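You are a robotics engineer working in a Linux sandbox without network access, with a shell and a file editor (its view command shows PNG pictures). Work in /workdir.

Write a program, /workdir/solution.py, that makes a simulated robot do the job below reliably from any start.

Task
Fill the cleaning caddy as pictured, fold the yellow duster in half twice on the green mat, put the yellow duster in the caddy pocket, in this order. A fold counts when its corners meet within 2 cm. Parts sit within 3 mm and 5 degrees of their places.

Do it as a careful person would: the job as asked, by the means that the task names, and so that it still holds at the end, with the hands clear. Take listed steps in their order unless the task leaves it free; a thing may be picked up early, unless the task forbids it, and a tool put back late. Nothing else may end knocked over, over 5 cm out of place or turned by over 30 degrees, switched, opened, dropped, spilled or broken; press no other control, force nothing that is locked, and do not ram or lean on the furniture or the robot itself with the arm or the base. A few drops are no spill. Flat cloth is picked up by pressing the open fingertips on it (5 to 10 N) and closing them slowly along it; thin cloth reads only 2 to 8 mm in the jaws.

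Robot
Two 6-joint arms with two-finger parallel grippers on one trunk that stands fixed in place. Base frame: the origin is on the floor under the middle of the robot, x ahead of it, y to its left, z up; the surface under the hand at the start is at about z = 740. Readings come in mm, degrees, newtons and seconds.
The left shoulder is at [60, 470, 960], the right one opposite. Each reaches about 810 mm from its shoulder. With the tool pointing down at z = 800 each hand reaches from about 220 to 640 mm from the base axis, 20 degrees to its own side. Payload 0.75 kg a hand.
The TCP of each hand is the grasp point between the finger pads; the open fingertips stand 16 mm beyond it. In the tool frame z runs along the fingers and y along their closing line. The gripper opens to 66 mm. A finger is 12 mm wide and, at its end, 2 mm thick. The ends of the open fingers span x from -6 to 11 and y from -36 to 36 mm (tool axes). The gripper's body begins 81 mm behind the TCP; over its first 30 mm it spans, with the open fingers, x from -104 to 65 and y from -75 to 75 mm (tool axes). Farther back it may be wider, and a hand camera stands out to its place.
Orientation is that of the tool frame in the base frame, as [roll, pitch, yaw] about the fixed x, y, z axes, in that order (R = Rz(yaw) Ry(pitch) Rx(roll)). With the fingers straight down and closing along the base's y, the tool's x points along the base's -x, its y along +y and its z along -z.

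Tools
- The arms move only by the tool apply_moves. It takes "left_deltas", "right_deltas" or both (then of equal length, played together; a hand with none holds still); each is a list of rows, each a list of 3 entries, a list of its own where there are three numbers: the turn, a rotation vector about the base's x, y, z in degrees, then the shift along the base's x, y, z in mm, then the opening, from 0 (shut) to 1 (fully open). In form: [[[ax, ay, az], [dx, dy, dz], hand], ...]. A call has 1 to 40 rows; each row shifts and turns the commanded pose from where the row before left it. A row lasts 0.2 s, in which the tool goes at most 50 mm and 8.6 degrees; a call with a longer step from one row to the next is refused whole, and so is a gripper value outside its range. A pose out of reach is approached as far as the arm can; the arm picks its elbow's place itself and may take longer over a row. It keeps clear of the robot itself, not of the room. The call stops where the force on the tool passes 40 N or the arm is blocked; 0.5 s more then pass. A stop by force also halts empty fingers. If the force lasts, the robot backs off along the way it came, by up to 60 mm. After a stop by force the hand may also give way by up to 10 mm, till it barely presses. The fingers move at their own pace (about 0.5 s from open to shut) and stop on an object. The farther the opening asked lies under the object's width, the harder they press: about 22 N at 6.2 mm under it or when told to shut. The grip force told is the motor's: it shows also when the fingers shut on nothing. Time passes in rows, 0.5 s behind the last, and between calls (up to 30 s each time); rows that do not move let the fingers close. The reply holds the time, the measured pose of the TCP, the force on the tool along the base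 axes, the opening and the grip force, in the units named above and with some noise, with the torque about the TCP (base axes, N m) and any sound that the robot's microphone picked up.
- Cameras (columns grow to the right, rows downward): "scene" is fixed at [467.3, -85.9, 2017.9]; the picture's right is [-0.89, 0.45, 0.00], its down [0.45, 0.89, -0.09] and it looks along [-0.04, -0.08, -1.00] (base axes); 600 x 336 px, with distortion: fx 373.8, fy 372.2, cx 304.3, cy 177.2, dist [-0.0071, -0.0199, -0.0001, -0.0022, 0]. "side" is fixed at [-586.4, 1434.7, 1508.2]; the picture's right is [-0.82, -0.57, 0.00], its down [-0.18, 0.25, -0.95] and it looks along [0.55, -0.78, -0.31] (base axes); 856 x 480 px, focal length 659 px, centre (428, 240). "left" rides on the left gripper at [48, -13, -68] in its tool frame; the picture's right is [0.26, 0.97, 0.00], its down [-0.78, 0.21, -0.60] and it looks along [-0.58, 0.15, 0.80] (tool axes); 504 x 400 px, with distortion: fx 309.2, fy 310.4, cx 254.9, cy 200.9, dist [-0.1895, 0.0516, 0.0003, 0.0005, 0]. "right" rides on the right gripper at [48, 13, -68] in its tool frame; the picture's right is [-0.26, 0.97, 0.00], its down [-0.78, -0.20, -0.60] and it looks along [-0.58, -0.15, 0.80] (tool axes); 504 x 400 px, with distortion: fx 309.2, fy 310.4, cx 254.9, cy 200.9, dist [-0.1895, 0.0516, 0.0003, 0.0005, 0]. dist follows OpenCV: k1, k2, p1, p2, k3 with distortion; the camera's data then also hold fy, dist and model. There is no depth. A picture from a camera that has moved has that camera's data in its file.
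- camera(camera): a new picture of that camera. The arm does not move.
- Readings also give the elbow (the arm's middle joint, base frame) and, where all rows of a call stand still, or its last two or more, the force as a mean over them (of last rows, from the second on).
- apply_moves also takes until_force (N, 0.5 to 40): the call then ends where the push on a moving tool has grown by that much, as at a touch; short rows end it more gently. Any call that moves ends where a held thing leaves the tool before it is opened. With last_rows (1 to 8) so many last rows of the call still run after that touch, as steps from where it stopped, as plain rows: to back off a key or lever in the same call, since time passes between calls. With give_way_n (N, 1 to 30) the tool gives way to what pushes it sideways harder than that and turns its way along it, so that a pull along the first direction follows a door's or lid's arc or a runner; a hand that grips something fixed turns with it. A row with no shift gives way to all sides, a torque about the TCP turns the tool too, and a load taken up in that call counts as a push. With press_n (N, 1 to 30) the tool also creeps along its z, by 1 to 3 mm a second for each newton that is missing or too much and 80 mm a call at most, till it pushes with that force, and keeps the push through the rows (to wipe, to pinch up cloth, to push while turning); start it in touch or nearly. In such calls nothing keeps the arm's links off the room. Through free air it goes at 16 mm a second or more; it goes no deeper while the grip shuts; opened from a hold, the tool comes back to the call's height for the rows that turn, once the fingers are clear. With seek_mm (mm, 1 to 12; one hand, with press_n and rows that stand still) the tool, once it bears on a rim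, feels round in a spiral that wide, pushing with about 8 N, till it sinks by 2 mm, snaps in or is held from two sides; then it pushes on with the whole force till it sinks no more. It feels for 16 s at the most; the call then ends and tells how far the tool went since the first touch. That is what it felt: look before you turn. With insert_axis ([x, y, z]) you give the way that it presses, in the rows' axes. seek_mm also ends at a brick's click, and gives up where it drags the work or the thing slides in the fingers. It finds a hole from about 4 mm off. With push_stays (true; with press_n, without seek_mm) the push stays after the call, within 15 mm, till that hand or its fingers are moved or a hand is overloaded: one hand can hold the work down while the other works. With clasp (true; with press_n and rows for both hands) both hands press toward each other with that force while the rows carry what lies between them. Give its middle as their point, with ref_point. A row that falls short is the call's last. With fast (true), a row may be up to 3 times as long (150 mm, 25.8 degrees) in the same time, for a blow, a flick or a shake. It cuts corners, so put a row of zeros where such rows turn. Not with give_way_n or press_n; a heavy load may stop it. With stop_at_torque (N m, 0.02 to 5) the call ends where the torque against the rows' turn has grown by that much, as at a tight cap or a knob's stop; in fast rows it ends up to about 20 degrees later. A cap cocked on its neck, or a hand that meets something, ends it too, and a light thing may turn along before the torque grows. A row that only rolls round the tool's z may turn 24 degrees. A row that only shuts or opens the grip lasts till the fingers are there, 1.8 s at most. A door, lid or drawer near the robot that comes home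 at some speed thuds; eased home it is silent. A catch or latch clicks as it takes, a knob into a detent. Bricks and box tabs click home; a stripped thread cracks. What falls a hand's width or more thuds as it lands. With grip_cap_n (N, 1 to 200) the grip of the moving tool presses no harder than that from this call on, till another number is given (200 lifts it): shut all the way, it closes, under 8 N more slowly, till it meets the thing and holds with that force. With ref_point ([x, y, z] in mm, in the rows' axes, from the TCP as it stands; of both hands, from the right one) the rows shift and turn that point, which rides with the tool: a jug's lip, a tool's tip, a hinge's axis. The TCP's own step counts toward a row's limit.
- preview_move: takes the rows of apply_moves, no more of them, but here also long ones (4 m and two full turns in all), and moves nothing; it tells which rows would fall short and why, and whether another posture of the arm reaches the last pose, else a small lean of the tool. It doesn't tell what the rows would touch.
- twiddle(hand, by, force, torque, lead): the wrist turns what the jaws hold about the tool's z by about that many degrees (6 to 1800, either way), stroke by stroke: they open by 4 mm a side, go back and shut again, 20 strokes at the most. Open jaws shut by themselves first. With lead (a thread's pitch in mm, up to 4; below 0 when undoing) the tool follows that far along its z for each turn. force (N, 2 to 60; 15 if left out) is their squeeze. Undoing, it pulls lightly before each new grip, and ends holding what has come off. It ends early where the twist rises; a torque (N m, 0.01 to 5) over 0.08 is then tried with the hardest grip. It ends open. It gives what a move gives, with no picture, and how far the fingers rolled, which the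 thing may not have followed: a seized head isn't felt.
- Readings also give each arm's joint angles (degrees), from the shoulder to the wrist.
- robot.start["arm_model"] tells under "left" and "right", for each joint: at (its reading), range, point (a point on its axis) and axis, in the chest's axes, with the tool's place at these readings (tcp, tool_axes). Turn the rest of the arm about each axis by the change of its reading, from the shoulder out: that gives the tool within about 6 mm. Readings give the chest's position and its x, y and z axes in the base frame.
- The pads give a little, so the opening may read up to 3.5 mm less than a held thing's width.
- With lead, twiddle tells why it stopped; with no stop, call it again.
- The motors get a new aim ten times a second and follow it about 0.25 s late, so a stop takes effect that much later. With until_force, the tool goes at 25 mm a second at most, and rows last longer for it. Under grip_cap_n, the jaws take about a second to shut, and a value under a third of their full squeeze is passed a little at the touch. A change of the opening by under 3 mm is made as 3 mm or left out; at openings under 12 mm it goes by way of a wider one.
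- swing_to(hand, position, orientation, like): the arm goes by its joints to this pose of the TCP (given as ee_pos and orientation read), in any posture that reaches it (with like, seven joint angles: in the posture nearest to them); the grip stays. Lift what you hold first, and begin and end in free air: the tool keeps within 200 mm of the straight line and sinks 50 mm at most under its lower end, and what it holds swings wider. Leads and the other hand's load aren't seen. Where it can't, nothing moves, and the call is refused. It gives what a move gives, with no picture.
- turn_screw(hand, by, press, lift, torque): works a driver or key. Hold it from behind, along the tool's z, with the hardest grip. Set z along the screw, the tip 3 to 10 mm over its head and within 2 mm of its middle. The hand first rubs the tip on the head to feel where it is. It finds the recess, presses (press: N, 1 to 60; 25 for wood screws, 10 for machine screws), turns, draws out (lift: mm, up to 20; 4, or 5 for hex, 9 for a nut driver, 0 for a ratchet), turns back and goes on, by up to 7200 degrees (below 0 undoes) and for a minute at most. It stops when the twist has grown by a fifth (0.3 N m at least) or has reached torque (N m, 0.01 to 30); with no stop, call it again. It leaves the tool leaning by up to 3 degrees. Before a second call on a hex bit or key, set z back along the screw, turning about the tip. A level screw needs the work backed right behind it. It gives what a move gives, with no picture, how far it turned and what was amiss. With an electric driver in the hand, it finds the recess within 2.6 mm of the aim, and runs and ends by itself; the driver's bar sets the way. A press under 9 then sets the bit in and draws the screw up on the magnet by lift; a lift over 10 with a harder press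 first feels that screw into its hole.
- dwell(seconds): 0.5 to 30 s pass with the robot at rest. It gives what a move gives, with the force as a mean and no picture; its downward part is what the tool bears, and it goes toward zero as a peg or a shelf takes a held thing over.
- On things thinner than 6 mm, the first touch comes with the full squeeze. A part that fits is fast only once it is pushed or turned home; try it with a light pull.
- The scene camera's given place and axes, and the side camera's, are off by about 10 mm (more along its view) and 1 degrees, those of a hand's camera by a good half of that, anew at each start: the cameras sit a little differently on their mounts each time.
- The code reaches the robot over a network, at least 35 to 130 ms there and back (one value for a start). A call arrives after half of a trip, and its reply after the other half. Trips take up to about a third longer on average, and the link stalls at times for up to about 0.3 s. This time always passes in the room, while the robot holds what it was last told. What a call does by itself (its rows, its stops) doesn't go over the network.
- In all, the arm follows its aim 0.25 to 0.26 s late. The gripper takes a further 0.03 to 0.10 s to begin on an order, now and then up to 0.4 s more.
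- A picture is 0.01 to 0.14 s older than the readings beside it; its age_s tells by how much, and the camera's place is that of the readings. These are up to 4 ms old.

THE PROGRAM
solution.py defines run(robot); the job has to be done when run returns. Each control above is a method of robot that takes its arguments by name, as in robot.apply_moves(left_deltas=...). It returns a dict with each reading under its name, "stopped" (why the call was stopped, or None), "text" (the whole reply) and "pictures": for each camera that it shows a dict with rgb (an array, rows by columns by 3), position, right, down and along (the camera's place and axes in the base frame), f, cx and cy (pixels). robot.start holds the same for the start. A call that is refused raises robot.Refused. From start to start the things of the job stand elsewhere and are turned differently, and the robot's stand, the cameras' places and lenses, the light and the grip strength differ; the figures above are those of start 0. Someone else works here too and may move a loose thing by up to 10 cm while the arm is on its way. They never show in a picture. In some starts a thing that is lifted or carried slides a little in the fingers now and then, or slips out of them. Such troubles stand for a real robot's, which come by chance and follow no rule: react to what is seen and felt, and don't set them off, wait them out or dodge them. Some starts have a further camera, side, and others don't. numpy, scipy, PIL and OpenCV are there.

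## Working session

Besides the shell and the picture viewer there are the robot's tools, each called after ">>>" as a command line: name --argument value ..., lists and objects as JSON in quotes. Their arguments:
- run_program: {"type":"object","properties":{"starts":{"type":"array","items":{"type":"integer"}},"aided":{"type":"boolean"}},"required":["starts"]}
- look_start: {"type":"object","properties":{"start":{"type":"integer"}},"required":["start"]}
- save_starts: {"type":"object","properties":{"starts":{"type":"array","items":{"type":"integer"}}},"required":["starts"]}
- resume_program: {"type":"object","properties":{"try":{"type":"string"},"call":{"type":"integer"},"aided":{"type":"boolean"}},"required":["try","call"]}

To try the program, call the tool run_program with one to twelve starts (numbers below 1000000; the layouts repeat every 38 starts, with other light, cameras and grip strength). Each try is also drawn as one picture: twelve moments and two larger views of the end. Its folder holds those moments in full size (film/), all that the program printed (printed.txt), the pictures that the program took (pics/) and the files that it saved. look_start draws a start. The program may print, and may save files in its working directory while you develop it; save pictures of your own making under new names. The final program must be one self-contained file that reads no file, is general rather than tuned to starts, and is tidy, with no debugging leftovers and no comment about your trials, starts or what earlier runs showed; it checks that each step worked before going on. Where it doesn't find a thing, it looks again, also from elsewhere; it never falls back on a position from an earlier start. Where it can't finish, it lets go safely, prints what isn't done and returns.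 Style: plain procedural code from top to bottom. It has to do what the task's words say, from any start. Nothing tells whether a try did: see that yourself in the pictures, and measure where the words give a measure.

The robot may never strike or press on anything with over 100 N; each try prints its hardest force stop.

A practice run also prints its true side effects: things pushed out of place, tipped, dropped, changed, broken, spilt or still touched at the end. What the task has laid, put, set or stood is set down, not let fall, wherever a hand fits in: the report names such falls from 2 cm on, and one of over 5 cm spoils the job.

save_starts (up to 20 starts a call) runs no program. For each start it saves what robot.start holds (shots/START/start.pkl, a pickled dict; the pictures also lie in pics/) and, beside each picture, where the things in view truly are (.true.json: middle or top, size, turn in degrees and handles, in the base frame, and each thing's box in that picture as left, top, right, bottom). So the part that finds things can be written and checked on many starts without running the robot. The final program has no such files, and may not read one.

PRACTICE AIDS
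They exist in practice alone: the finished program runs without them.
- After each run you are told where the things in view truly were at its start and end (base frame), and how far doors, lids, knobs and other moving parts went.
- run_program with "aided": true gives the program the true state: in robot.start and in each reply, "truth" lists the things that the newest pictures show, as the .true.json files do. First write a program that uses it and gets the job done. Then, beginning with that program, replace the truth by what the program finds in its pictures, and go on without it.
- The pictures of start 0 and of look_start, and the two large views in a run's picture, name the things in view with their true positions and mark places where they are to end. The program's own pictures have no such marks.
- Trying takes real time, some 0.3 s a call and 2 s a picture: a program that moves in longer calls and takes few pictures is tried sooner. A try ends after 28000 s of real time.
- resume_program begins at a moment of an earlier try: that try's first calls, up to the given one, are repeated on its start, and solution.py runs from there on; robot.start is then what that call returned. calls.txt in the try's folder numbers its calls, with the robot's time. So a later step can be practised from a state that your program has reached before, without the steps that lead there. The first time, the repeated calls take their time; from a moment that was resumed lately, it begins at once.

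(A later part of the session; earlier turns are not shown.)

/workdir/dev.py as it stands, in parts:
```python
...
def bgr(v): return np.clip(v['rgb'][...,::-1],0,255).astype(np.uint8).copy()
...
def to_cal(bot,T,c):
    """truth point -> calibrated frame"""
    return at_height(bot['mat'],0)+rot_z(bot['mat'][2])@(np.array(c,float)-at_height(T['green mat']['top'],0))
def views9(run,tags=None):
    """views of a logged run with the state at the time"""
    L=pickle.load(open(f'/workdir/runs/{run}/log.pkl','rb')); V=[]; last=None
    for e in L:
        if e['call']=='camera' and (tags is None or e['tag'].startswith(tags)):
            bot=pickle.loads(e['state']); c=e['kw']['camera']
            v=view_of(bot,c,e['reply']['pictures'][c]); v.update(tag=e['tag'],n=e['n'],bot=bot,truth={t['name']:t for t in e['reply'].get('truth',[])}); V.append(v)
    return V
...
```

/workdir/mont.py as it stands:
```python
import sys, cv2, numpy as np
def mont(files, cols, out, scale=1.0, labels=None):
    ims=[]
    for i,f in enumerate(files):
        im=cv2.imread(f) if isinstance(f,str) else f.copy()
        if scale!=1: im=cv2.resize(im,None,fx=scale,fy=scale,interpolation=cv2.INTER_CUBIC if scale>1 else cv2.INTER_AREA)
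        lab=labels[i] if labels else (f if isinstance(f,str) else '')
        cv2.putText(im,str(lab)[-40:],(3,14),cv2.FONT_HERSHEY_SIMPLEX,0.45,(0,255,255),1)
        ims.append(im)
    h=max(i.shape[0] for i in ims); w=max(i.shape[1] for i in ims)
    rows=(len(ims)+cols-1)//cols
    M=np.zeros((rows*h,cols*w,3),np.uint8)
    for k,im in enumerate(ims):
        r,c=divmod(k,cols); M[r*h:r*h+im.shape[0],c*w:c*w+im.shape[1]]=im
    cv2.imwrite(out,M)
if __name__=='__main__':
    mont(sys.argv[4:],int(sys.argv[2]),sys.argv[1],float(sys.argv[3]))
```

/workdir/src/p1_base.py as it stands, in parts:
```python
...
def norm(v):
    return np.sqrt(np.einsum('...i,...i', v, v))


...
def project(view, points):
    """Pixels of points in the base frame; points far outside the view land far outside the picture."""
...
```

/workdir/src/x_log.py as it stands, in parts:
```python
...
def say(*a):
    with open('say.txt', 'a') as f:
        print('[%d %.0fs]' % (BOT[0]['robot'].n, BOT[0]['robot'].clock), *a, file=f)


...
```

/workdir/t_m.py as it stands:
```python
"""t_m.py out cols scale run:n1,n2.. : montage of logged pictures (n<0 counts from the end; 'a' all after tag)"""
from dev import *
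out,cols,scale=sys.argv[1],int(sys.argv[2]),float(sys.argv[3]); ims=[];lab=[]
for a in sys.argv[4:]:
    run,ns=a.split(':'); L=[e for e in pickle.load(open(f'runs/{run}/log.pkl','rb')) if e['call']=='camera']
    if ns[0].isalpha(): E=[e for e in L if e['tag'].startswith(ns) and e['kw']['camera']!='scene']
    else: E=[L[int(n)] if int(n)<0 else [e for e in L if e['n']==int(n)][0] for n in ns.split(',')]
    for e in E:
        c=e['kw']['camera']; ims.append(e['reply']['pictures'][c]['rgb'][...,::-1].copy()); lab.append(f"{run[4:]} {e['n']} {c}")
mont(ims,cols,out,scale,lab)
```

>>> run_program --starts '[25,63,101,139,6,44,82,120,24,62,100,138]' --aided true

```text
start 25: the program ran to its end; ended at 91 s after 40 calls; force stops 0; side effects: none; picture: runs/017_start25/film.png
truly, at the start (base frame, mm): cleaning caddy middle [457.0, -351.0, 753.0], turned -86.0 degrees; contact spray can middle [427.0, 279.0, 792.0], turned 131.0 degrees; key polish bottle middle [557.0, 435.0, 788.0], turned 116.0 degrees; swab tube middle [473.0, 352.0, 782.0], turned -149.0 degrees; key brush middle [659.0, 313.0, 786.0], turned -10.0 degrees; head cleaner bottle middle [732.0, 371.0, 775.0], turned -66.0 degrees; fader grease pot middle [599.0, 293.0, 763.0], turned -95.0 degrees; dust blower middle [498.0, 279.0, 794.0], turned -48.0 degrees; cleaning cassette box middle [350.0, 383.0, 773.0], turned -75.0 degrees; screen wipes pack middle [316.0, 279.0, 770.0], turned -15.0 degrees; yellow duster middle [448.0, -10.0, 743.0], its own corners [[298.0, 131.0, 743.0], [306.0, -150.0, 744.0], [590.0, -146.0, 743.0], [581.0, 135.0, 743.0]], 100% lying open; green mat top [460.0, 15.0, 742.0], turned -90.0 degrees; caddy pocket top [384.0, -356.0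, 746.0], turned -86.0 degrees; orange patch lead middle [455.0, 562.0, 742.0]; purple patch lead middle [545.0, 562.0, 742.0]; caddy leaflet middle [744.0, 15.0, 873.0], turned -90.0 degrees
truly, at the end (base frame, mm): cleaning caddy middle [457.0, -351.0, 753.0], turned -86.0 degrees; contact spray can middle [427.0, 279.0, 792.0], turned 131.0 degrees; key polish bottle middle [557.0, 435.0, 788.0], turned 116.0 degrees; swab tube middle [473.0, 352.0, 782.0], turned -149.0 degrees; key brush middle [659.0, 313.0, 786.0], turned -10.0 degrees; head cleaner bottle middle [732.0, 371.0, 775.0], turned -66.0 degrees; fader grease pot middle [599.0, 293.0, 763.0], turned -95.0 degrees; dust blower middle [498.0, 279.0, 794.0], turned -48.0 degrees; cleaning cassette box middle [350.0, 383.0, 773.0], turned -75.0 degrees; screen wipes pack middle [316.0, 279.0, 770.0], turned -15.0 degrees; yellow duster middle [359.0, 0.0, 748.0], its own corners [[317.0, 95.0, 743.0], [243.0, -29.0, 741.0], [323.0, 91.0, 758.0], [303.0, 40.0, 752.0]], 34% lying open; green mat top [460.0, 15.0, 742.0], turned -90.0 degrees; caddy pocket top [384.0, -356.0, 746.0], turned -86.0 degrees; yellow patch lead middle [365.0, 637.0, 742.0]; yellow patch plug middle [343.0, 734.0, 745.0], turned -177.0 degrees; yellow patch plug middle [387.0, 734.0, 745.0], turned -176.0 degrees

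start 63: the program ran to its end; ended at 84 s after 42 calls; force stops 0; side effects: none; picture: runs/017_start63/film.png
truly, at the start (base frame, mm): cleaning caddy middle [457.0, -351.0, 753.0], turned -86.0 degrees; contact spray can middle [427.0, 279.0, 792.0], turned 131.0 degrees; key polish bottle middle [557.0, 435.0, 788.0], turned 116.0 degrees; swab tube middle [473.0, 352.0, 782.0], turned -149.0 degrees; key brush middle [659.0, 313.0, 786.0], turned -10.0 degrees; head cleaner bottle middle [732.0, 371.0, 775.0], turned -66.0 degrees; fader grease pot middle [599.0, 292.0, 763.0], turned -95.0 degrees; dust blower middle [498.0, 278.0, 794.0], turned -48.0 degrees; cleaning cassette box middle [350.0, 383.0, 773.0], turned -75.0 degrees; screen wipes pack middle [316.0, 279.0, 770.0], turned -15.0 degrees; yellow duster middle [448.0, -10.0, 743.0], its own corners [[298.0, 131.0, 743.0], [306.0, -150.0, 744.0], [590.0, -146.0, 743.0], [581.0, 135.0, 743.0]], 100% lying open; green mat top [460.0, 15.0, 742.0], turned -90.0 degrees; caddy pocket top [384.0, -356.0, 746.0], turned -86.0 degrees; caddy leaflet middle [744.0, 15.0, 873.0], turned -90.0 degrees
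truly, at the end (base frame, mm): cleaning caddy middle [457.0, -351.0, 753.0], turned -86.0 degrees; contact spray can middle [427.0, 279.0, 792.0], turned 131.0 degrees; key polish bottle middle [557.0, 435.0, 788.0], turned 116.0 degrees; swab tube middle [473.0, 352.0, 782.0], turned -149.0 degrees; key brush middle [659.0, 313.0, 786.0], turned -10.0 degrees; head cleaner bottle middle [732.0, 371.0, 775.0], turned -66.0 degrees; fader grease pot middle [599.0, 292.0, 763.0], turned -95.0 degrees; dust blower middle [498.0, 278.0, 794.0], turned -48.0 degrees; cleaning cassette box middle [350.0, 383.0, 773.0], turned -75.0 degrees; screen wipes pack middle [316.0, 279.0, 770.0], turned -15.0 degrees; yellow duster middle [372.0, 14.0, 753.0], its own corners [[257.0, 75.0, 743.0], [287.0, 69.0, 769.0], [389.0, -72.0, 743.0], [315.0, 66.0, 751.0]], 32% lying open; green mat top [460.0, 15.0, 742.0], turned -90.0 degrees; caddy pocket top [384.0, -356.0, 746.0], turned -86.0 degrees; yellow patch lead middle [365.0, 637.0, 742.0]; orange patch plug middle [433.0, 659.0, 745.0], turned -177.0 degrees; orange patch lead middle [455.0, 562.0, 742.0]

start 101: the program ran to its end; ended at 88 s after 42 calls; force stops 0; side effects: none; picture: runs/017_start101/film.png
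truly, at the start (base frame, mm): cleaning caddy middle [457.0, -351.0, 753.0], turned -86.0 degrees; contact spray can middle [427.0, 279.0, 792.0], turned 131.0 degrees; key polish bottle middle [557.0, 435.0, 788.0], turned 116.0 degrees; swab tube middle [473.0, 352.0, 782.0], turned -149.0 degrees; key brush middle [659.0, 313.0, 786.0], turned -10.0 degrees; head cleaner bottle middle [732.0, 371.0, 775.0], turned -66.0 degrees; fader grease pot middle [599.0, 292.0, 763.0], turned -95.0 degrees; dust blower middle [498.0, 278.0, 794.0], turned -48.0 degrees; cleaning cassette box middle [350.0, 383.0, 773.0], turned -75.0 degrees; screen wipes pack middle [316.0, 279.0, 770.0], turned -15.0 degrees; yellow duster middle [448.0, -10.0, 743.0], its own corners [[298.0, 131.0, 743.0], [306.0, -150.0, 744.0], [590.0, -146.0, 743.0], [581.0, 135.0, 743.0]], 100% lying open; green mat top [460.0, 15.0, 742.0], turned -90.0 degrees; caddy pocket top [384.0, -356.0, 746.0], turned -86.0 degrees; orange patch lead middle [455.0, 562.0, 742.0]; purple patch lead middle [545.0, 562.0, 742.0]; caddy leaflet middle [744.0, 15.0, 873.0], turned -90.0 degrees
truly, at the end (base frame, mm): cleaning caddy middle [457.0, -351.0, 753.0], turned -86.0 degrees; contact spray can middle [427.0, 279.0, 792.0], turned 131.0 degrees; key polish bottle middle [557.0, 435.0, 788.0], turned 116.0 degrees; swab tube middle [473.0, 352.0, 782.0], turned -149.0 degrees; key brush middle [659.0, 313.0, 786.0], turned -10.0 degrees; head cleaner bottle middle [732.0, 371.0, 775.0], turned -66.0 degrees; fader grease pot middle [599.0, 292.0, 763.0], turned -95.0 degrees; dust blower middle [498.0, 278.0, 794.0], turned -48.0 degrees; cleaning cassette box middle [350.0, 383.0, 773.0], turned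 -75.0 degrees; screen wipes pack middle [316.0, 279.0, 770.0], turned -15.0 degrees; yellow duster middle [366.0, -17.0, 748.0], its own corners [[308.0, 50.0, 743.0], [311.0, 29.0, 759.0], [271.0, 30.0, 753.0], [289.0, 35.0, 751.0]], 30% lying open; green mat top [460.0, 15.0, 742.0], turned -90.0 degrees; caddy pocket top [384.0, -356.0, 746.0], turned -86.0 degrees; yellow patch lead middle [365.0, 637.0, 742.0]; orange patch lead middle [455.0, 562.0, 742.0]; orange patch plug middle [477.0, 659.0, 745.0], turned -176.0 degrees

start 139: the program ran to its end; ended at 94 s after 42 calls; force stops 0; side effects: none; picture: runs/017_start139/film.png
truly, at the start (base frame, mm): cleaning caddy middle [457.0, -351.0, 753.0], turned -86.0 degrees; contact spray can middle [427.0, 279.0, 792.0], turned 131.0 degrees; key polish bottle middle [557.0, 435.0, 788.0], turned 116.0 degrees; swab tube middle [473.0, 352.0, 782.0], turned -149.0 degrees; key brush middle [659.0, 313.0, 786.0], turned -10.0 degrees; head cleaner bottle middle [732.0, 371.0, 775.0], turned -66.0 degrees; fader grease pot middle [599.0, 292.0, 763.0], turned -95.0 degrees; dust blower middle [498.0, 278.0, 794.0], turned -48.0 degrees; cleaning cassette box middle [350.0, 383.0, 773.0], turned -75.0 degrees; screen wipes pack middle [316.0, 279.0, 770.0], turned -15.0 degrees; yellow duster middle [448.0, -10.0, 743.0], its own corners [[298.0, 131.0, 743.0], [306.0, -150.0, 744.0], [590.0, -146.0, 743.0], [581.0, 135.0, 743.0]], 100% lying open; green mat top [460.0, 15.0, 742.0], turned -90.0 degrees; caddy pocket top [384.0, -356.0, 746.0], turned -86.0 degrees; yellow patch plug middle [343.0, 734.0, 745.0], turned -177.0 degrees; yellow patch plug middle [387.0, 734.0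, 745.0], turned -176.0 degrees; yellow patch lead middle [365.0, 637.0, 742.0]
truly, at the end (base frame, mm): cleaning caddy middle [457.0, -351.0, 753.0], turned -86.0 degrees; contact spray can middle [427.0, 279.0, 792.0], turned 131.0 degrees; key polish bottle middle [557.0, 435.0, 788.0], turned 116.0 degrees; swab tube middle [473.0, 352.0, 782.0], turned -149.0 degrees; key brush middle [659.0, 313.0, 786.0], turned -10.0 degrees; head cleaner bottle middle [732.0, 371.0, 775.0], turned -66.0 degrees; fader grease pot middle [599.0, 292.0, 763.0], turned -95.0 degrees; dust blower middle [498.0, 278.0, 794.0], turned -48.0 degrees; cleaning cassette box middle [350.0, 383.0, 773.0], turned -75.0 degrees; screen wipes pack middle [316.0, 279.0, 770.0], turned -15.0 degrees; yellow duster middle [369.0, -11.0, 750.0], its own corners [[296.0, 47.0, 743.0], [299.0, 40.0, 760.0], [293.0, 41.0, 758.0], [315.0, 33.0, 746.0]], 26% lying open; green mat top [460.0, 15.0, 742.0], turned -90.0 degrees; caddy pocket top [384.0, -356.0, 746.0], turned -86.0 degrees; yellow patch lead middle [365.0, 637.0, 742.0]; orange patch plug middle [433.0, 659.0, 745.0], turned -177.0 degrees; orange patch lead middle [455.0, 562.0, 742.0]

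start 6: the program ran to its end; ended at 37 s after 18 calls; force stops 0; side effects: care cloth is still touched; picture: runs/017_start6/film.png
truly, at the start (base frame, mm): cleaning caddy middle [464.0, -347.0, 753.0], turned -80.0 degrees; contact spray can middle [631.0, 370.0, 792.0], turned 12.0 degrees; key polish bottle middle [752.0, 305.0, 788.0], turned -61.0 degrees; swab tube middle [378.0, 331.0, 782.0], turned -53.0 degrees; key brush middle [497.0, 314.0, 786.0], turned -1.0 degrees; head cleaner bottle middle [391.0, 260.0, 775.0], turned -114.0 degrees; fader grease pot middle [303.0, 300.0, 763.0], turned 80.0 degrees; dust blower middle [585.0, 444.0, 794.0], turned -179.0 degrees; cleaning cassette box middle [437.0, 412.0, 773.0], turned -73.0 degrees; screen wipes pack middle [563.0, 325.0, 770.0], turned 84.0 degrees; yellow duster middle [449.0, 23.0, 743.0], its own corners [[302.0, 168.0, 743.0], [304.0, -113.0, 744.0], [587.0, -116.0, 743.0], [586.0, 165.0, 743.0]], 100% lying open; green mat top [460.0, 15.0, 742.0], turned -90.0 degrees; caddy pocket top [392.0, -359.0, 746.0], turned -80.0 degrees; yellow patch plug middle [343.0, 734.0, 745.0], turned -177.0 degrees; yellow patch plug middle [387.0, 734.0, 745.0], turned -176.0 degrees; yellow patch lead middle [365.0, 637.0, 742.0]
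truly, at the end (base frame, mm): cleaning caddy middle [464.0, -347.0, 753.0], turned -80.0 degrees; contact spray can middle [631.0, 370.0, 792.0], turned 12.0 degrees; key polish bottle middle [752.0, 305.0, 788.0], turned -61.0 degrees; swab tube middle [378.0, 331.0, 782.0], turned -53.0 degrees; key brush middle [497.0, 314.0, 786.0], turned -1.0 degrees; head cleaner bottle middle [391.0, 260.0, 775.0], turned -114.0 degrees; fader grease pot middle [303.0, 300.0, 763.0], turned 80.0 degrees; dust blower middle [585.0, 444.0, 794.0], turned -179.0 degrees; cleaning cassette box middle [437.0, 412.0, 773.0], turned -73.0 degrees; screen wipes pack middle [563.0, 325.0, 770.0], turned 84.0 degrees; yellow duster middle [383.0, 29.0, 746.0], its own corners [[301.0, 169.0, 743.0], [320.0, -112.0, 744.0], [341.0, -98.0, 759.0], [334.0, 154.0, 753.0]], 51% lying open; green mat top [460.0, 15.0, 742.0], turned -90.0 degrees; caddy pocket top [392.0, -359.0, 746.0], turned -80.0 degrees; caddy leaflet middle [744.0, 15.0, 873.0], turned -90.0 degrees; orange patch lead middle [455.0, 562.0, 742.0]
 ~~~~~~^^^^^^^^^^^^^^^^^^^^^^^^^^^^^^^^^^^^^^^^^^^^^^^^^^^^^^^^^^^^
  File "solution.py", line 259, in follow
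    play(bot, {hand: aims_for(hand, bot[hand], paths[hand]) for hand in paths}, grips)
    ~~~~^^^^^^^^^^^^^^^^^^^^^^^^^^^^^^^^^^^^^^^^^^^^^^^^^^^^^^^^^^^^^^^^^^^^^^^^^^^^^^
  File "solution.py", line 254, in play
    raise Trouble(reason)
<run_path>.Trouble: an arm fell short of its goal

start 44: the program ran to its end; ended at 79 s after 45 calls; force stops 0; side effects: none; picture: runs/017_start44/film.png
truly, at the start (base frame, mm): cleaning caddy middle [464.0, -347.0, 753.0], turned -80.0 degrees; contact spray can middle [631.0, 370.0, 792.0], turned 12.0 degrees; key polish bottle middle [752.0, 305.0, 788.0], turned -61.0 degrees; swab tube middle [378.0, 331.0, 782.0], turned -53.0 degrees; key brush middle [497.0, 314.0, 786.0], turned -1.0 degrees; head cleaner bottle middle [391.0, 260.0, 775.0], turned -114.0 degrees; fader grease pot middle [303.0, 300.0, 763.0], turned 80.0 degrees; dust blower middle [585.0, 444.0, 794.0], turned -179.0 degrees; cleaning cassette box middle [437.0, 412.0, 773.0], turned -73.0 degrees; screen wipes pack middle [563.0, 325.0, 770.0], turned 84.0 degrees; yellow duster middle [449.0, 23.0, 743.0], its own corners [[302.0, 168.0, 743.0], [304.0, -113.0, 744.0], [587.0, -116.0, 743.0], [586.0, 165.0, 743.0]], 100% lying open; green mat top [460.0, 15.0, 742.0], turned -90.0 degrees; caddy pocket top [392.0, -359.0, 746.0], turned -80.0 degrees
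truly, at the end (base frame, mm): cleaning caddy middle [464.0, -347.0, 753.0], turned -80.0 degrees; contact spray can middle [631.0, 370.0, 792.0], turned 12.0 degrees; key polish bottle middle [752.0, 305.0, 788.0], turned -61.0 degrees; swab tube middle [378.0, 331.0, 782.0], turned -53.0 degrees; key brush middle [497.0, 314.0, 786.0], turned -1.0 degrees; head cleaner bottle middle [391.0, 260.0, 775.0], turned -114.0 degrees; fader grease pot middle [303.0, 300.0, 763.0], turned 80.0 degrees; dust blower middle [585.0, 444.0, 794.0], turned -179.0 degrees; cleaning cassette box middle [437.0, 412.0, 773.0], turned -73.0 degrees; screen wipes pack middle [563.0, 325.0, 770.0], turned 84.0 degrees; yellow duster middle [391.0, 5.0, 753.0], its own corners [[301.0, 58.0, 743.0], [317.0, 45.0, 777.0], [400.0, -11.0, 778.0], [341.0, 52.0, 753.0]], 25% lying open; green mat top [460.0, 15.0, 742.0], turned -90.0 degrees; caddy pocket top [392.0, -359.0, 746.0], turned -80.0 degrees; yellow patch lead middle [365.0, 637.0, 742.0]; yellow patch plug middle [343.0, 734.0, 745.0], turned -177.0 degrees; yellow patch plug middle [387.0, 734.0, 745.0], turned -176.0 degrees

start 82: the program ran to its end; ended at 80 s after 45 calls; force stops 0; side effects: none; picture: runs/017_start82/film.png
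truly, at the start (base frame, mm): cleaning caddy middle [464.0, -347.0, 753.0], turned -80.0 degrees; contact spray can middle [631.0, 370.0, 792.0], turned 12.0 degrees; key polish bottle middle [752.0, 305.0, 788.0], turned -61.0 degrees; swab tube middle [378.0, 331.0, 782.0], turned -53.0 degrees; key brush middle [497.0, 314.0, 786.0], turned -1.0 degrees; head cleaner bottle middle [391.0, 260.0, 775.0], turned -114.0 degrees; fader grease pot middle [303.0, 299.0, 763.0], turned 80.0 degrees; dust blower middle [585.0, 443.0, 794.0], turned -179.0 degrees; cleaning cassette box middle [438.0, 412.0, 773.0], turned -73.0 degrees; screen wipes pack middle [563.0, 325.0, 770.0], turned 84.0 degrees; yellow duster middle [449.0, 23.0, 743.0], its own corners [[302.0, 168.0, 743.0], [304.0, -113.0, 744.0], [587.0, -116.0, 743.0], [586.0, 164.0, 743.0]], 100% lying open; green mat top [460.0, 15.0, 742.0], turned -90.0 degrees; caddy pocket top [392.0, -360.0, 746.0], turned -80.0 degrees; caddy leaflet middle [744.0, 15.0, 873.0], turned -90.0 degrees
truly, at the end (base frame, mm): cleaning caddy middle [464.0, -347.0, 753.0], turned -80.0 degrees; contact spray can middle [631.0, 370.0, 792.0], turned 12.0 degrees; key polish bottle middle [752.0, 305.0, 788.0], turned -61.0 degrees; swab tube middle [378.0, 331.0, 782.0], turned -53.0 degrees; key brush middle [497.0, 314.0, 786.0], turned -1.0 degrees; head cleaner bottle middle [391.0, 260.0, 775.0], turned -114.0 degrees; fader grease pot middle [303.0, 299.0, 763.0], turned 80.0 degrees; dust blower middle [585.0, 443.0, 794.0], turned -179.0 degrees; cleaning cassette box middle [438.0, 412.0, 773.0], turned -73.0 degrees; screen wipes pack middle [563.0, 325.0, 770.0], turned 84.0 degrees; yellow duster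 middle [348.0, 22.0, 750.0], its own corners [[315.0, 133.0, 743.0], [229.0, -73.0, 731.0], [337.0, 146.0, 760.0], [295.0, 50.0, 751.0]], 35% lying open; green mat top [460.0, 15.0, 742.0], turned -90.0 degrees; caddy pocket top [392.0, -360.0, 746.0], turned -80.0 degrees; yellow patch lead middle [365.0, 637.0, 742.0]; yellow patch plug middle [343.0, 734.0, 745.0], turned -177.0 degrees; yellow patch plug middle [387.0, 734.0, 745.0], turned -176.0 degrees

start 120: the program ran to its end; ended at 39 s after 21 calls; force stops 0; side effects: care cloth is still touched; picture: runs/017_start120/film.png
truly, at the start (base frame, mm): cleaning caddy middle [464.0, -347.0, 753.0], turned -80.0 degrees; contact spray can middle [631.0, 370.0, 792.0], turned 12.0 degrees; key polish bottle middle [752.0, 305.0, 788.0], turned -61.0 degrees; swab tube middle [378.0, 331.0, 782.0], turned -53.0 degrees; key brush middle [497.0, 314.0, 786.0], turned -1.0 degrees; head cleaner bottle middle [391.0, 260.0, 775.0], turned -114.0 degrees; fader grease pot middle [303.0, 299.0, 763.0], turned 80.0 degrees; dust blower middle [585.0, 443.0, 794.0], turned -179.0 degrees; cleaning cassette box middle [438.0, 412.0, 773.0], turned -73.0 degrees; screen wipes pack middle [563.0, 325.0, 770.0], turned 84.0 degrees; yellow duster middle [449.0, 23.0, 743.0], its own corners [[302.0, 168.0, 743.0], [304.0, -113.0, 744.0], [587.0, -116.0, 743.0], [586.0, 164.0, 743.0]], 100% lying open; green mat top [460.0, 15.0, 742.0], turned -90.0 degrees; caddy pocket top [392.0, -360.0, 746.0], turned -80.0 degrees; yellow patch plug middle [343.0, 734.0, 745.0], turned -177.0 degrees; yellow patch plug middle [387.0, 734.0, 745.0], turned -176.0 degrees; yellow patch lead middle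 [365.0, 637.0, 742.0]
truly, at the end (base frame, mm): cleaning caddy middle [464.0, -347.0, 753.0], turned -80.0 degrees; contact spray can middle [631.0, 370.0, 792.0], turned 12.0 degrees; key polish bottle middle [752.0, 305.0, 788.0], turned -61.0 degrees; swab tube middle [378.0, 331.0, 782.0], turned -53.0 degrees; key brush middle [497.0, 314.0, 786.0], turned -1.0 degrees; head cleaner bottle middle [391.0, 260.0, 775.0], turned -114.0 degrees; fader grease pot middle [303.0, 299.0, 763.0], turned 80.0 degrees; dust blower middle [585.0, 443.0, 794.0], turned -179.0 degrees; cleaning cassette box middle [438.0, 412.0, 773.0], turned -73.0 degrees; screen wipes pack middle [563.0, 325.0, 770.0], turned 84.0 degrees; yellow duster middle [381.0, 26.0, 746.0], its own corners [[301.0, 169.0, 743.0], [312.0, -113.0, 744.0], [340.0, -87.0, 759.0], [347.0, 156.0, 752.0]], 52% lying open; green mat top [460.0, 15.0, 742.0], turned -90.0 degrees; caddy pocket top [392.0, -360.0, 746.0], turned -80.0 degrees; caddy leaflet middle [744.0, 15.0, 873.0], turned -90.0 degrees; orange patch lead middle [455.0, 562.0, 742.0]
 ~~~~~~^^^^^^^^^^^^^^^^^^^^^^^^^^^^^^^^^^^^^^^^^^^^^^^^^^^^^^^^^^^^
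  File "solution.py", line 259, in follow
    play(bot, {hand: aims_for(hand, bot[hand], paths[hand]) for hand in paths}, grips)
    ~~~~^^^^^^^^^^^^^^^^^^^^^^^^^^^^^^^^^^^^^^^^^^^^^^^^^^^^^^^^^^^^^^^^^^^^^^^^^^^^^^
  File "solution.py", line 254, in play
    raise Trouble(reason)
<run_path>.Trouble: an arm fell short of its goal

start 24: the program ran to its end; ended at 75 s after 41 calls; force stops 0; side effects: none; picture: runs/017_start24/film.png
truly, at the start (base frame, mm): cleaning caddy middle [533.0, -518.0, 753.0], turned -92.0 degrees; contact spray can middle [695.0, 291.0, 792.0], turned 4.0 degrees; key polish bottle middle [628.0, 195.0, 788.0], turned 156.0 degrees; swab tube middle [468.0, 201.0, 782.0], turned -130.0 degrees; key brush middle [349.0, 369.0, 786.0], turned -141.0 degrees; head cleaner bottle middle [567.0, 247.0, 775.0], turned 18.0 degrees; fader grease pot middle [524.0, 349.0, 763.0], turned 174.0 degrees; dust blower middle [386.0, 174.0, 794.0], turned 65.0 degrees; cleaning cassette box middle [334.0, 254.0, 773.0], turned -90.0 degrees; screen wipes pack middle [310.0, 158.0, 770.0], turned 12.0 degrees; yellow duster middle [457.0, -100.0, 743.0], its own corners [[298.0, 31.0, 743.0], [324.0, -249.0, 744.0], [607.0, -227.0, 743.0], [581.0, 53.0, 743.0]], 100% lying open; green mat top [460.0, -85.0, 742.0], turned -90.0 degrees; caddy pocket top [460.0, -515.0, 746.0], turned -92.0 degrees; yellow patch plug middle [343.0, 634.0, 745.0], turned -177.0 degrees; yellow patch plug middle [387.0, 634.0, 745.0], turned -176.0 degrees; modular synth middle [490.0, 805.0, 772.0], turned -90.0 degrees
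truly, at the end (base frame, mm): cleaning caddy middle [533.0, -518.0, 753.0], turned -92.0 degrees; contact spray can middle [695.0, 291.0, 792.0], turned 4.0 degrees; key polish bottle middle [628.0, 195.0, 788.0], turned 156.0 degrees; swab tube middle [468.0, 201.0, 782.0], turned -130.0 degrees; key brush middle [349.0, 369.0, 786.0], turned -141.0 degrees; head cleaner bottle middle [567.0, 247.0, 775.0], turned 18.0 degrees; fader grease pot middle [524.0, 349.0, 763.0], turned 174.0 degrees; dust blower middle [386.0, 174.0, 794.0], turned 65.0 degrees; cleaning cassette box middle [334.0, 254.0, 773.0], turned -90.0 degrees; screen wipes pack middle [310.0, 158.0, 770.0], turned 12.0 degrees; yellow duster middle [368.0, -43.0, 750.0], its own corners [[303.0, 28.0, 743.0], [275.0, -56.0, 743.0], [328.0, 11.0, 746.0], [329.0, 10.0, 751.0]], 28% lying open; green mat top [460.0, -85.0, 742.0], turned -90.0 degrees; caddy pocket top [460.0, -515.0, 746.0], turned -92.0 degrees; yellow patch plug middle [343.0, 634.0, 745.0], turned -177.0 degrees; yellow patch plug middle [387.0, 634.0, 745.0], turned -176.0 degrees; yellow patch lead middle [365.0, 537.0, 742.0]

start 62: the program ran to its end; ended at 85 s after 44 calls; force stops 0; side effects: none; picture: runs/017_start62/film.png
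truly, at the start (base frame, mm): cleaning caddy middle [533.0, -518.0, 753.0], turned -92.0 degrees; contact spray can middle [695.0, 291.0, 792.0], turned 4.0 degrees; key polish bottle middle [628.0, 195.0, 788.0], turned 156.0 degrees; swab tube middle [468.0, 201.0, 782.0], turned -130.0 degrees; key brush middle [349.0, 369.0, 786.0], turned -141.0 degrees; head cleaner bottle middle [567.0, 247.0, 775.0], turned 18.0 degrees; fader grease pot middle [524.0, 349.0, 763.0], turned 174.0 degrees; dust blower middle [386.0, 174.0, 794.0], turned 65.0 degrees; cleaning cassette box middle [334.0, 254.0, 773.0], turned -90.0 degrees; screen wipes pack middle [310.0, 158.0, 770.0], turned 12.0 degrees; yellow duster middle [457.0, -100.0, 743.0], its own corners [[298.0, 31.0, 743.0], [324.0, -249.0, 744.0], [607.0, -227.0, 743.0], [581.0, 53.0, 743.0]], 100% lying open; green mat top [460.0, -85.0, 742.0], turned -90.0 degrees; caddy pocket top [460.0, -515.0, 746.0], turned -92.0 degrees; caddy leaflet middle [743.0, -65.0, 873.0], turned -88.0 degrees
truly, at the end (base frame, mm): cleaning caddy middle [533.0, -518.0, 753.0], turned -92.0 degrees; contact spray can middle [695.0, 291.0, 792.0], turned 4.0 degrees; key polish bottle middle [628.0, 195.0, 788.0], turned 156.0 degrees; swab tube middle [468.0, 201.0, 782.0], turned -130.0 degrees; key brush middle [349.0, 369.0, 786.0], turned -141.0 degrees; head cleaner bottle middle [567.0, 247.0, 775.0], turned 18.0 degrees; fader grease pot middle [524.0, 349.0, 763.0], turned 174.0 degrees; dust blower middle [386.0, 174.0, 794.0], turned 65.0 degrees; cleaning cassette box middle [334.0, 254.0, 773.0], turned -90.0 degrees; screen wipes pack middle [310.0, 158.0, 770.0], turned 12.0 degrees; yellow duster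 middle [363.0, -52.0, 750.0], its own corners [[304.0, 21.0, 743.0], [282.0, -108.0, 757.0], [302.0, 39.0, 750.0], [290.0, -10.0, 753.0]], 30% lying open; green mat top [460.0, -85.0, 742.0], turned -90.0 degrees; caddy pocket top [460.0, -515.0, 746.0], turned -92.0 degrees; yellow patch plug middle [343.0, 634.0, 745.0], turned -177.0 degrees; yellow patch plug middle [387.0, 634.0, 745.0], turned -176.0 degrees; yellow patch lead middle [365.0, 537.0, 742.0]

start 100: the program ran to its end; ended at 83 s after 44 calls; force stops 0; side effects: none; picture: runs/017_start100/film.png
truly, at the start (base frame, mm): cleaning caddy middle [533.0, -518.0, 753.0], turned -92.0 degrees; contact spray can middle [695.0, 291.0, 792.0], turned 4.0 degrees; key polish bottle middle [628.0, 195.0, 788.0], turned 156.0 degrees; swab tube middle [468.0, 201.0, 782.0], turned -130.0 degrees; key brush middle [349.0, 369.0, 786.0], turned -141.0 degrees; head cleaner bottle middle [567.0, 247.0, 775.0], turned 18.0 degrees; fader grease pot middle [524.0, 349.0, 763.0], turned 174.0 degrees; dust blower middle [386.0, 174.0, 794.0], turned 65.0 degrees; cleaning cassette box middle [334.0, 254.0, 773.0], turned -90.0 degrees; screen wipes pack middle [310.0, 158.0, 770.0], turned 12.0 degrees; yellow duster middle [457.0, -100.0, 743.0], its own corners [[298.0, 31.0, 743.0], [324.0, -249.0, 744.0], [607.0, -227.0, 743.0], [581.0, 53.0, 743.0]], 100% lying open; green mat top [460.0, -85.0, 742.0], turned -90.0 degrees; caddy pocket top [460.0, -515.0, 746.0], turned -92.0 degrees
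truly, at the end (base frame, mm): cleaning caddy middle [533.0, -518.0, 753.0], turned -92.0 degrees; contact spray can middle [695.0, 291.0, 792.0], turned 4.0 degrees; key polish bottle middle [628.0, 195.0, 788.0], turned 156.0 degrees; swab tube middle [468.0, 201.0, 782.0], turned -130.0 degrees; key brush middle [349.0, 369.0, 786.0], turned -141.0 degrees; head cleaner bottle middle [567.0, 247.0, 775.0], turned 18.0 degrees; fader grease pot middle [524.0, 349.0, 763.0], turned 174.0 degrees; dust blower middle [386.0, 174.0, 794.0], turned 65.0 degrees; cleaning cassette box middle [334.0, 254.0, 773.0], turned -90.0 degrees; screen wipes pack middle [310.0, 158.0, 770.0], turned 12.0 degrees; yellow duster middle [441.0, -48.0, 748.0], its own corners [[298.0, 26.0, 743.0], [311.0, -37.0, 750.0], [491.0, -164.0, 743.0], [579.0, 42.0, 743.0]], 56% lying open; green mat top [460.0, -85.0, 742.0], turned -90.0 degrees; caddy pocket top [460.0, -515.0, 746.0], turned -92.0 degrees; yellow patch plug middle [343.0, 634.0, 745.0], turned -177.0 degrees; yellow patch plug middle [387.0, 634.0, 745.0], turned -176.0 degrees; yellow patch lead middle [365.0, 537.0, 742.0]

start 138: the program ran to its end; ended at 40 s after 22 calls; force stops 0; side effects: care cloth is still touched; picture: runs/017_start138/film.png
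truly, at the start (base frame, mm): cleaning caddy middle [533.0, -518.0, 753.0], turned -92.0 degrees; contact spray can middle [695.0, 291.0, 792.0], turned 4.0 degrees; key polish bottle middle [628.0, 195.0, 788.0], turned 156.0 degrees; swab tube middle [468.0, 201.0, 782.0], turned -130.0 degrees; key brush middle [349.0, 369.0, 786.0], turned -141.0 degrees; head cleaner bottle middle [567.0, 247.0, 775.0], turned 18.0 degrees; fader grease pot middle [524.0, 349.0, 763.0], turned 174.0 degrees; dust blower middle [386.0, 174.0, 794.0], turned 65.0 degrees; cleaning cassette box middle [334.0, 254.0, 773.0], turned -90.0 degrees; screen wipes pack middle [310.0, 158.0, 770.0], turned 12.0 degrees; yellow duster middle [457.0, -100.0, 743.0], its own corners [[298.0, 31.0, 743.0], [324.0, -249.0, 744.0], [607.0, -227.0, 743.0], [581.0, 53.0, 743.0]], 100% lying open; green mat top [460.0, -85.0, 742.0], turned -90.0 degrees; caddy pocket top [460.0, -515.0, 746.0], turned -92.0 degrees; caddy leaflet middle [743.0, -65.0, 873.0], turned -88.0 degrees
truly, at the end (base frame, mm): cleaning caddy middle [533.0, -518.0, 753.0], turned -92.0 degrees; contact spray can middle [695.0, 291.0, 792.0], turned 4.0 degrees; key polish bottle middle [628.0, 195.0, 788.0], turned 156.0 degrees; swab tube middle [468.0, 201.0, 782.0], turned -130.0 degrees; key brush middle [349.0, 369.0, 786.0], turned -141.0 degrees; head cleaner bottle middle [567.0, 247.0, 775.0], turned 18.0 degrees; fader grease pot middle [524.0, 349.0, 763.0], turned 174.0 degrees; dust blower middle [386.0, 174.0, 794.0], turned 65.0 degrees; cleaning cassette box middle [334.0, 254.0, 773.0], turned -90.0 degrees; screen wipes pack middle [310.0, 158.0, 770.0], turned 12.0 degrees; yellow duster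 middle [408.0, -72.0, 747.0], its own corners [[248.0, 14.0, 741.0], [362.0, -243.0, 744.0], [550.0, -110.0, 743.0], [328.0, 22.0, 759.0]], 68% lying open; green mat top [460.0, -85.0, 742.0], turned -90.0 degrees; caddy pocket top [460.0, -515.0, 746.0], turned -92.0 degrees; caddy leaflet middle [743.0, -65.0, 873.0], turned -88.0 degrees
 ~~~~~~^^^^^^^^^^^^^^^^^^^^^^^^^^^^^^^^^^^^^^^^^^^^^^^^^^^^^^^^^^^^
  File "solution.py", line 259, in follow
    play(bot, {hand: aims_for(hand, bot[hand], paths[hand]) for hand in paths}, grips)
    ~~~~^^^^^^^^^^^^^^^^^^^^^^^^^^^^^^^^^^^^^^^^^^^^^^^^^^^^^^^^^^^^^^^^^^^^^^^^^^^^^^
  File "solution.py", line 254, in play
    raise Trouble(reason)
<run_path>.Trouble: an arm fell short of its goal
```

```bash
cd /workdir; cat > t_s.py <<'EOF'
import sys,re
run=sys.argv[1]; keys=sys.argv[2].split(',')
for s in sys.argv[3:]:
    o=s+':'
    for l in open(f'runs/{run}_start{s}/say.txt'):
        m=re.match(r'\[\d+ \d+s\] (\S+) (.*)',l)
        if m and m[1] in keys:
            t=re.sub(r' +',' ',m[2]).replace('. ',' ').replace('.]',']').replace('[ ','[')
            o+=('\n   ' if len(t)>60 else ' | ')+m[1]+' '+t
    print(o)
EOF
python3 t_s.py 017 variant,closed,there,RESULT 25 63 101 139 6 44 82 120 24 62 100 138; python3 t_m.py v/a.png 4 .8 017_start25:-7,-6 017_start63:-7,-6 017_start101:-7,-6 017_start139:-7,-6 017_start44:-7,-6 017_start82:-7,-6
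```

```text
25: | variant 6 28 90 0 0
   closed (308 134 743) (318 -148 744) (582 -131 745) (574 121 743) top 751 open 1.00 l(573 122 746) g1.6 F6 r(581 -130 743) g1.6 F4
   there (308 137 743) (301 -145 744) (333 -133 758) (322 118 753) top 768 open 0.51 l(319 117 756) g1.6 F-4 r(329 -129 756) g1.6 F-4 | RESULT [0 -29 8] [1 1 11] base moved [7 0 0] [-9 1 0]
63: | variant 6 28 45 0 0
   closed (309 134 743) (317 -147 744) (584 -131 742) (575 123 743) top 752 open 1.00 l(575 124 746) g1.8 F7 r(583 -131 742) g0.0 F5
   there (261 127 743) (354 -140 744) (521 -46 745) (323 127 752) top 769 open 0.61 l(322 122 754) g1.6 F-4 r(331 -134 755) g0.0 F-3 | RESULT [59 -4 9] [169 95 1] base moved [-39 -5 0] [44 9 0]
101: | variant 6 28 0 0 0
   closed (308 134 743) (316 -147 744) (581 -129 746) (574 123 744) top 752 open 1.00 l(573 123 746) g1.7 F7 r(581 -129 743) g2.0 F4
   there (303 135 743) (321 -147 744) (323 -134 759) (315 121 753) top 764 open 0.48 l(319 117 755) g1.7 F-4 r(327 -130 756) g1.7 F-4 | RESULT [-21 -13 8] [-38 4 0] base moved [4 1 0] [13 1 -1]
139: | variant 6 28 90 30 0
   closed (307 132 743) (317 -149 744) (583 -129 747) (571 123 744) top 752 open 1.00 l(571 123 745) g1.7 F4 r(582 -130 742) g1.7 F5
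   there (303 133 743) (325 -148 744) (331 -136 760) (322 119 754) top 763 open 0.52 l(319 116 755) g1.7 F-4 r(328 -132 756) g1.4 F-4 | RESULT [18 -13 9] [-3 7 1] base moved [3 0 0] [16 0 -1]
6: | variant 6 28 45 30 0
   closed (311 166 743) (312 -116 744) (576 -103 746) (575 151 743) top 751 open 1.00 l(574 152 744) g1.7 F5 r(576 -103 745) g1.7 F5
44: | variant 6 28 90 0 35
   closed (305 168 743) (309 -114 744) (573 -102 743) (571 152 743) top 752 open 1.00 l(572 152 744) g1.9 F6 r(573 -103 744) g0.0 F7
   there (273 165 743) (344 -107 744) (463 -26 759) (320 156 753) top 766 open 0.55 l(319 154 754) g1.6 F-3 r(321 -102 755) g0.0 F-4 | RESULT [40 -4 10] [127 87 10] base moved [-24 -1 0] [43 7 0]
82: | variant 6 28 45 0 35
   closed (307 168 743) (307 -114 744) (573 -105 744) (574 148 743) top 752 open 1.00 l(572 150 745) g2.3 F6 r(574 -103 743) g1.3 F6
   there (276 171 743) (297 -108 744) (322 -109 755) (320 157 753) top 764 open 0.52 l(319 155 755) g2.3 F-4 r(321 -99 754) g1.3 F-3 | RESULT [35 -11 9] [14 3 2] base moved [-23 6 0] [-4 7 -1]
120: | variant 8 38 90 30 0
   closed (313 165 743) (312 -117 744) (576 -90 748) (566 143 744) top 755 open 0.99 l(567 143 745) g1.9 F6 r(569 -98 743) g3.8 F5
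24: | variant 8 38 45 0 0
   closed (317 29 743) (340 -252 744) (598 -201 747) (568 29 744) top 755 open 0.98 l(569 29 745) g1.8 F4 r(593 -211 743) g4.8 F5
   there (308 27 743) (332 -253 744) (356 -221 757) (334 16 756) top 767 open 0.46 l(334 10 756) g1.8 F-3 r(357 -229 755) g1.6 F-3 | RESULT [27 -16 7] [44 31 18] base moved [5 -4 0] [5 -3 0]
62: | variant 8 38 90 0 40
   closed (317 31 743) (339 -249 744) (598 -203 747) (575 30 743) top 755 open 1.00 l(572 31 746) g1.7 F5 r(593 -210 743) g1.9 F5
   there (310 31 743) (339 -249 744) (356 -223 758) (334 11 753) top 768 open 0.47 l(331 8 758) g1.3 F-3 r(354 -223 756) g1.7 F-4 | RESULT [-15 -32 12] [-14 -6 11] base moved [6 -6 0] [10 -5 0]
100: | variant 5 22 90 0 0
   closed (308 32 743) (331 -249 744) (599 -219 742) (579 41 742) top 749 open 1.00 l(577 41 744) g0.0 F6 r(601 -219 744) g0.0 F6
   there (308 32 743) (331 -249 744) (610 -224 743) (589 46 743) top 745 open 1.00 l(318 24 755) g0.0 F-3 r(342 -237 755) g0.0 F-3 | RESULT [281 14 0] [279 25 -1] base moved [6 2 0] [4 1 0]
138: | variant 5 22 45 30 0
   closed (310 31 743) (332 -250 744) (611 -229 742) (581 40 747) top 748 open 1.00 l(580 40 745) g1.1 F5 r(603 -221 742) g0.0 F6
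```

View /workdir/v/a.png

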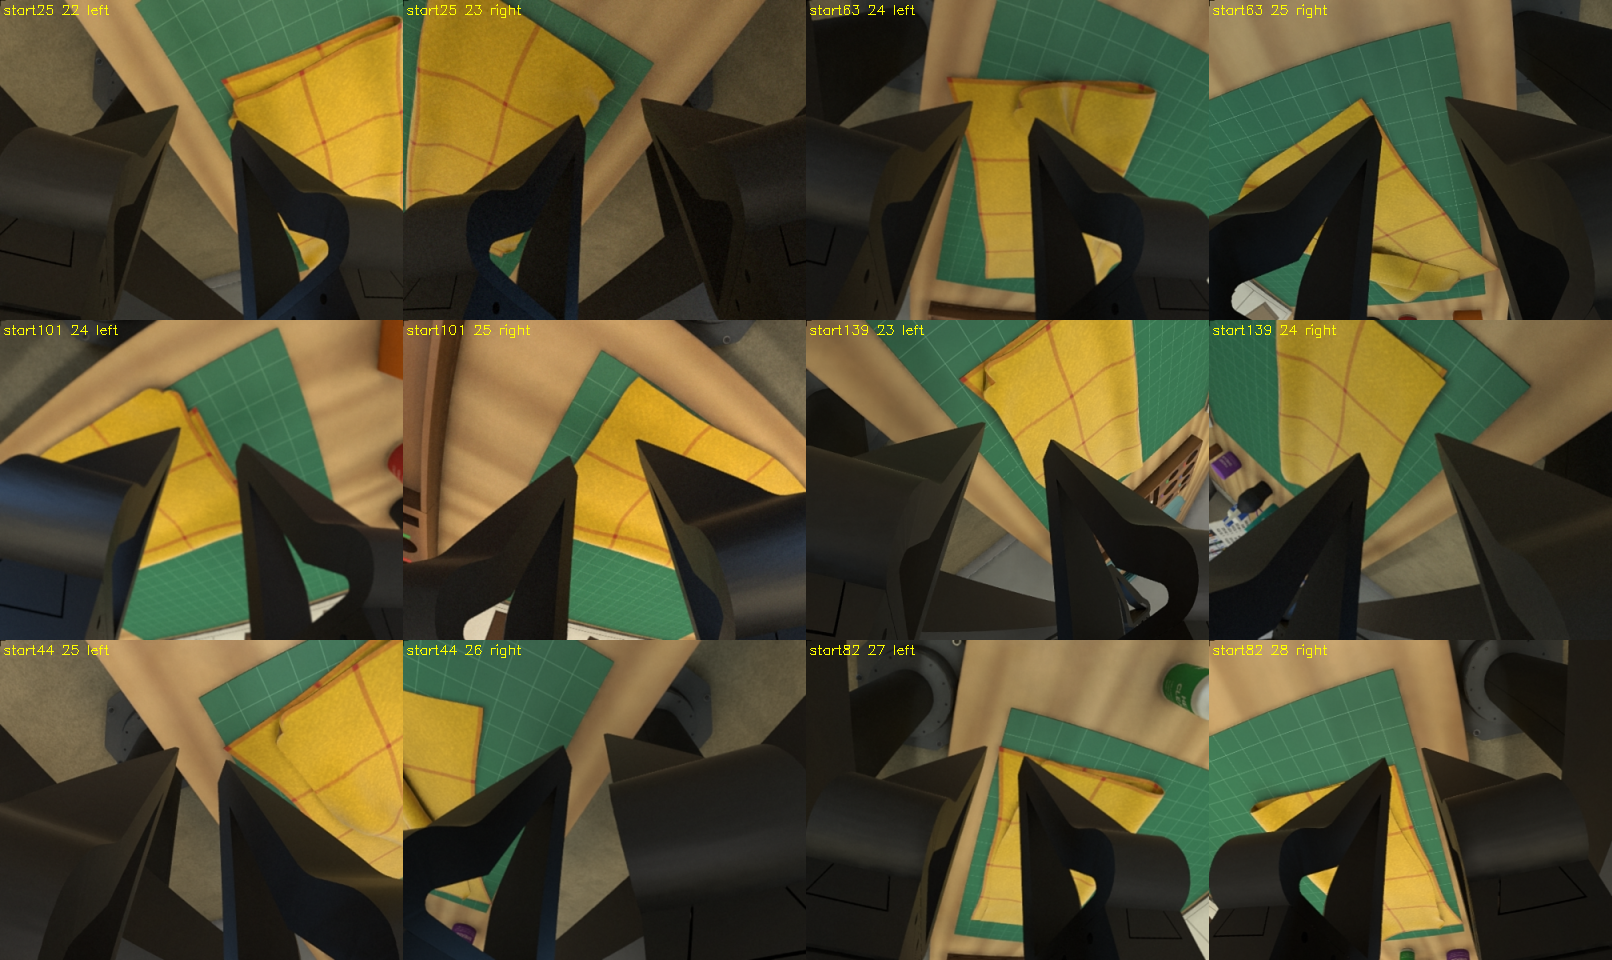

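```bash
cd /workdir; cat > t_z.py <<'EOF'
"""t_z.py out cols half_mm run:n:corner ... zoomed crops around a true corner"""
from dev import *
out,cols,half=sys.argv[1],int(sys.argv[2]),float(sys.argv[3]); ims=[];lab=[]; C={}
for a in sys.argv[4:]:
    run,ns,k=a.split(':')
    if run not in C: C[run]=views9(run)
    for n in ns.split(','):
        v=C[run][int(n)] if int(n)<0 else [v for v in C[run] if v['n']==int(n)][0]
        T={}
        for w in C[run]:
            if w['n']<=v['n']: T.update(w['truth'])
        cs=np.array([to_cal(v['bot'],T,c) for c in T['yellow duster']['own_corners']]); c=cs[int(k)]
        u=project(v,c); r=half*310/norm(c-v['p']); s=200/r
        M=np.array([[s,0,200-s*u[0]],[0,s,200-s*u[1]]]); im=cv2.warpAffine(bgr(v),M,(400,400),flags=cv2.INTER_CUBIC)
        im=np.uint8(np.clip(im*1.25,0,255))
        for i,q in enumerate(project(v,cs)): cv2.circle(im,tuple(int(x) for x in np.clip(M@np.r_[q,1],-999,999)),3,[(255,0,0),(255,255,0),(255,0,255),(255,255,255)][i],-1)
        ims.append(im); lab.append(f"{run[9:]} {v['n']} {v['camera']} z{c[2]:.0f}")
mont(ims,cols,out,1,lab)
EOF
python3 t_z.py v/a.png 4 55 017_start25:-13,-11,-9,-7:3 017_start101:-13,-11,-9,-7:3 017_start139:-13,-11,-9,-7:3;  python3 t_m.py v/b.png 4 .8 017_start139:-4,-3,-2,-1 017_start101:-4,-3,-2,-1 017_start25:-4,-3,-2,-1; python3 t_s.py 017 second,closed2,apex2,there2,lean,RESULT2 25 101 139 82 24 62;  grep -h "File.*experiment" -A1 runs/017_start{6,120,138}/say.txt | grep -v "experiment(" | head
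```

```text
25: | second 0.5 8 36 0
   closed2 (308 126 743) (306 -152 744) (319 -151 766) (309 98 752) top 766 open 0.50 r(372 -126 743) g4.6 F5
   apex2 (320 96 743) (272 -183 744) (312 -179 843) (306 41 752) top 864 open 0.47 r(369 -153 850) g2.1 F-4 | lean -15 room 8.0
   there2 (320 96 743) (247 -28 741) (322 60 757) (306 42 752) top 771 open 0.32 r(388 71 756) g2.1 F2 | RESULT2 [-73 -124 -2] [6 -4 15] [-14 -55 9]
101: | second 0.5 8 50 0
   closed2 (304 132 743) (339 -143 743) (299 -145 743) (284 118 751) top 765 open 0.55 r(389 -104 744) g3.6 F4
   apex2 (312 47 743) (364 -187 835) (354 -197 803) (292 30 751) top 871 open 0.44 r(391 -148 850) g3.6 F-2 | lean 0 room 8.0
   there2 (310 52 743) (331 -22 757) (294 -32 761) (290 35 751) top 779 open 0.30 r(383 16 756) g3.6 F2 | RESULT2 [3 -21 16] [-37 -20 10] [-19 -15 8]
139: | second 0.35 8 50 0
   closed2 (302 127 743) (344 -131 755) (334 -126 764) (320 114 752) top 764 open 0.47 r(370 -106 743) g3.4 F3
   apex2 (298 47 743) (351 -173 850) (328 -158 863) (316 34 752) top 864 open 0.38 r(373 -146 848) g3.4 F-3 | lean 0 room 14.0
   there2 (298 49 743) (315 -4 762) (302 9 767) (316 36 752) top 785 open 0.24 r(349 16 755) g3.4 F2 | RESULT2 [3 -7 17] [-3 -6 15] [19 -14 3]
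82: | second 0.2 8 36 0
   closed2 (274 166 743) (295 -101 744) (308 -83 756) (310 155 752) top 759 open 0.52 r(326 -80 743) g2.0 F8
   apex2 (312 131 743) (229 -133 742) (310 -147 862) (301 40 752) top 863 open 0.51 r(329 -149 849) g2.0 F-2 | lean -20 room 8.0
   there2 (312 131 743) (228 -74 731) (322 107 768) (293 49 751) top 778 open 0.35 r(341 110 755) g1.7 F2 | RESULT2 [-86 -206 -12] [22 13 17] [-20 -83 8]
24: | second 0.5 6 28 0
   closed2 (308 24 743) (341 -250 744) (389 -215 760) (334 8 749) top 767 open 0.44 r(402 -229 744) g2.0 F5
   apex2 (308 23 743) (338 -250 768) (331 -152 835) (333 6 750) top 865 open 0.37 r(392 -151 849) g2.0 F0 | lean 0 room 11.0
   there2 (307 27 743) (280 -59 742) (333 11 751) (333 9 751) top 780 open 0.27 r(379 10 756) g2.2 F1 | RESULT2 [-28 -84 0] [25 -17 3] [26 -18 8]
62: | second 0.35 6 28 0
   closed2 (309 19 743) (341 -256 746) (341 -258 775) (295 -12 755) top 775 open 0.54 r(386 -237 743) g3.7 F6
   apex2 (309 19 743) (337 -254 760) (342 -120 873) (295 -13 754) top 876 open 0.41 r(376 -154 850) g2.2 F-1 | lean 0 room 15.0
   there2 (309 20 743) (286 -105 757) (316 25 780) (295 -11 754) top 786 open 0.29 r(359 6 756) g2.2 F1 | RESULT2 [-22 -129 14] [-2 18 7] [-14 -31 10]
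  File "solution.py", line 1871, in experiment
    follow(bot, {h: paths[h][18:] + paths[h][-1:] * 2 for h in HANDS})
--
  File "solution.py", line 1871, in experiment
    follow(bot, {h: paths[h][18:] + paths[h][-1:] * 2 for h in HANDS})
--
  File "solution.py", line 1871, in experiment
    follow(bot, {h: paths[h][18:] + paths[h][-1:] * 2 for h in HANDS})
```

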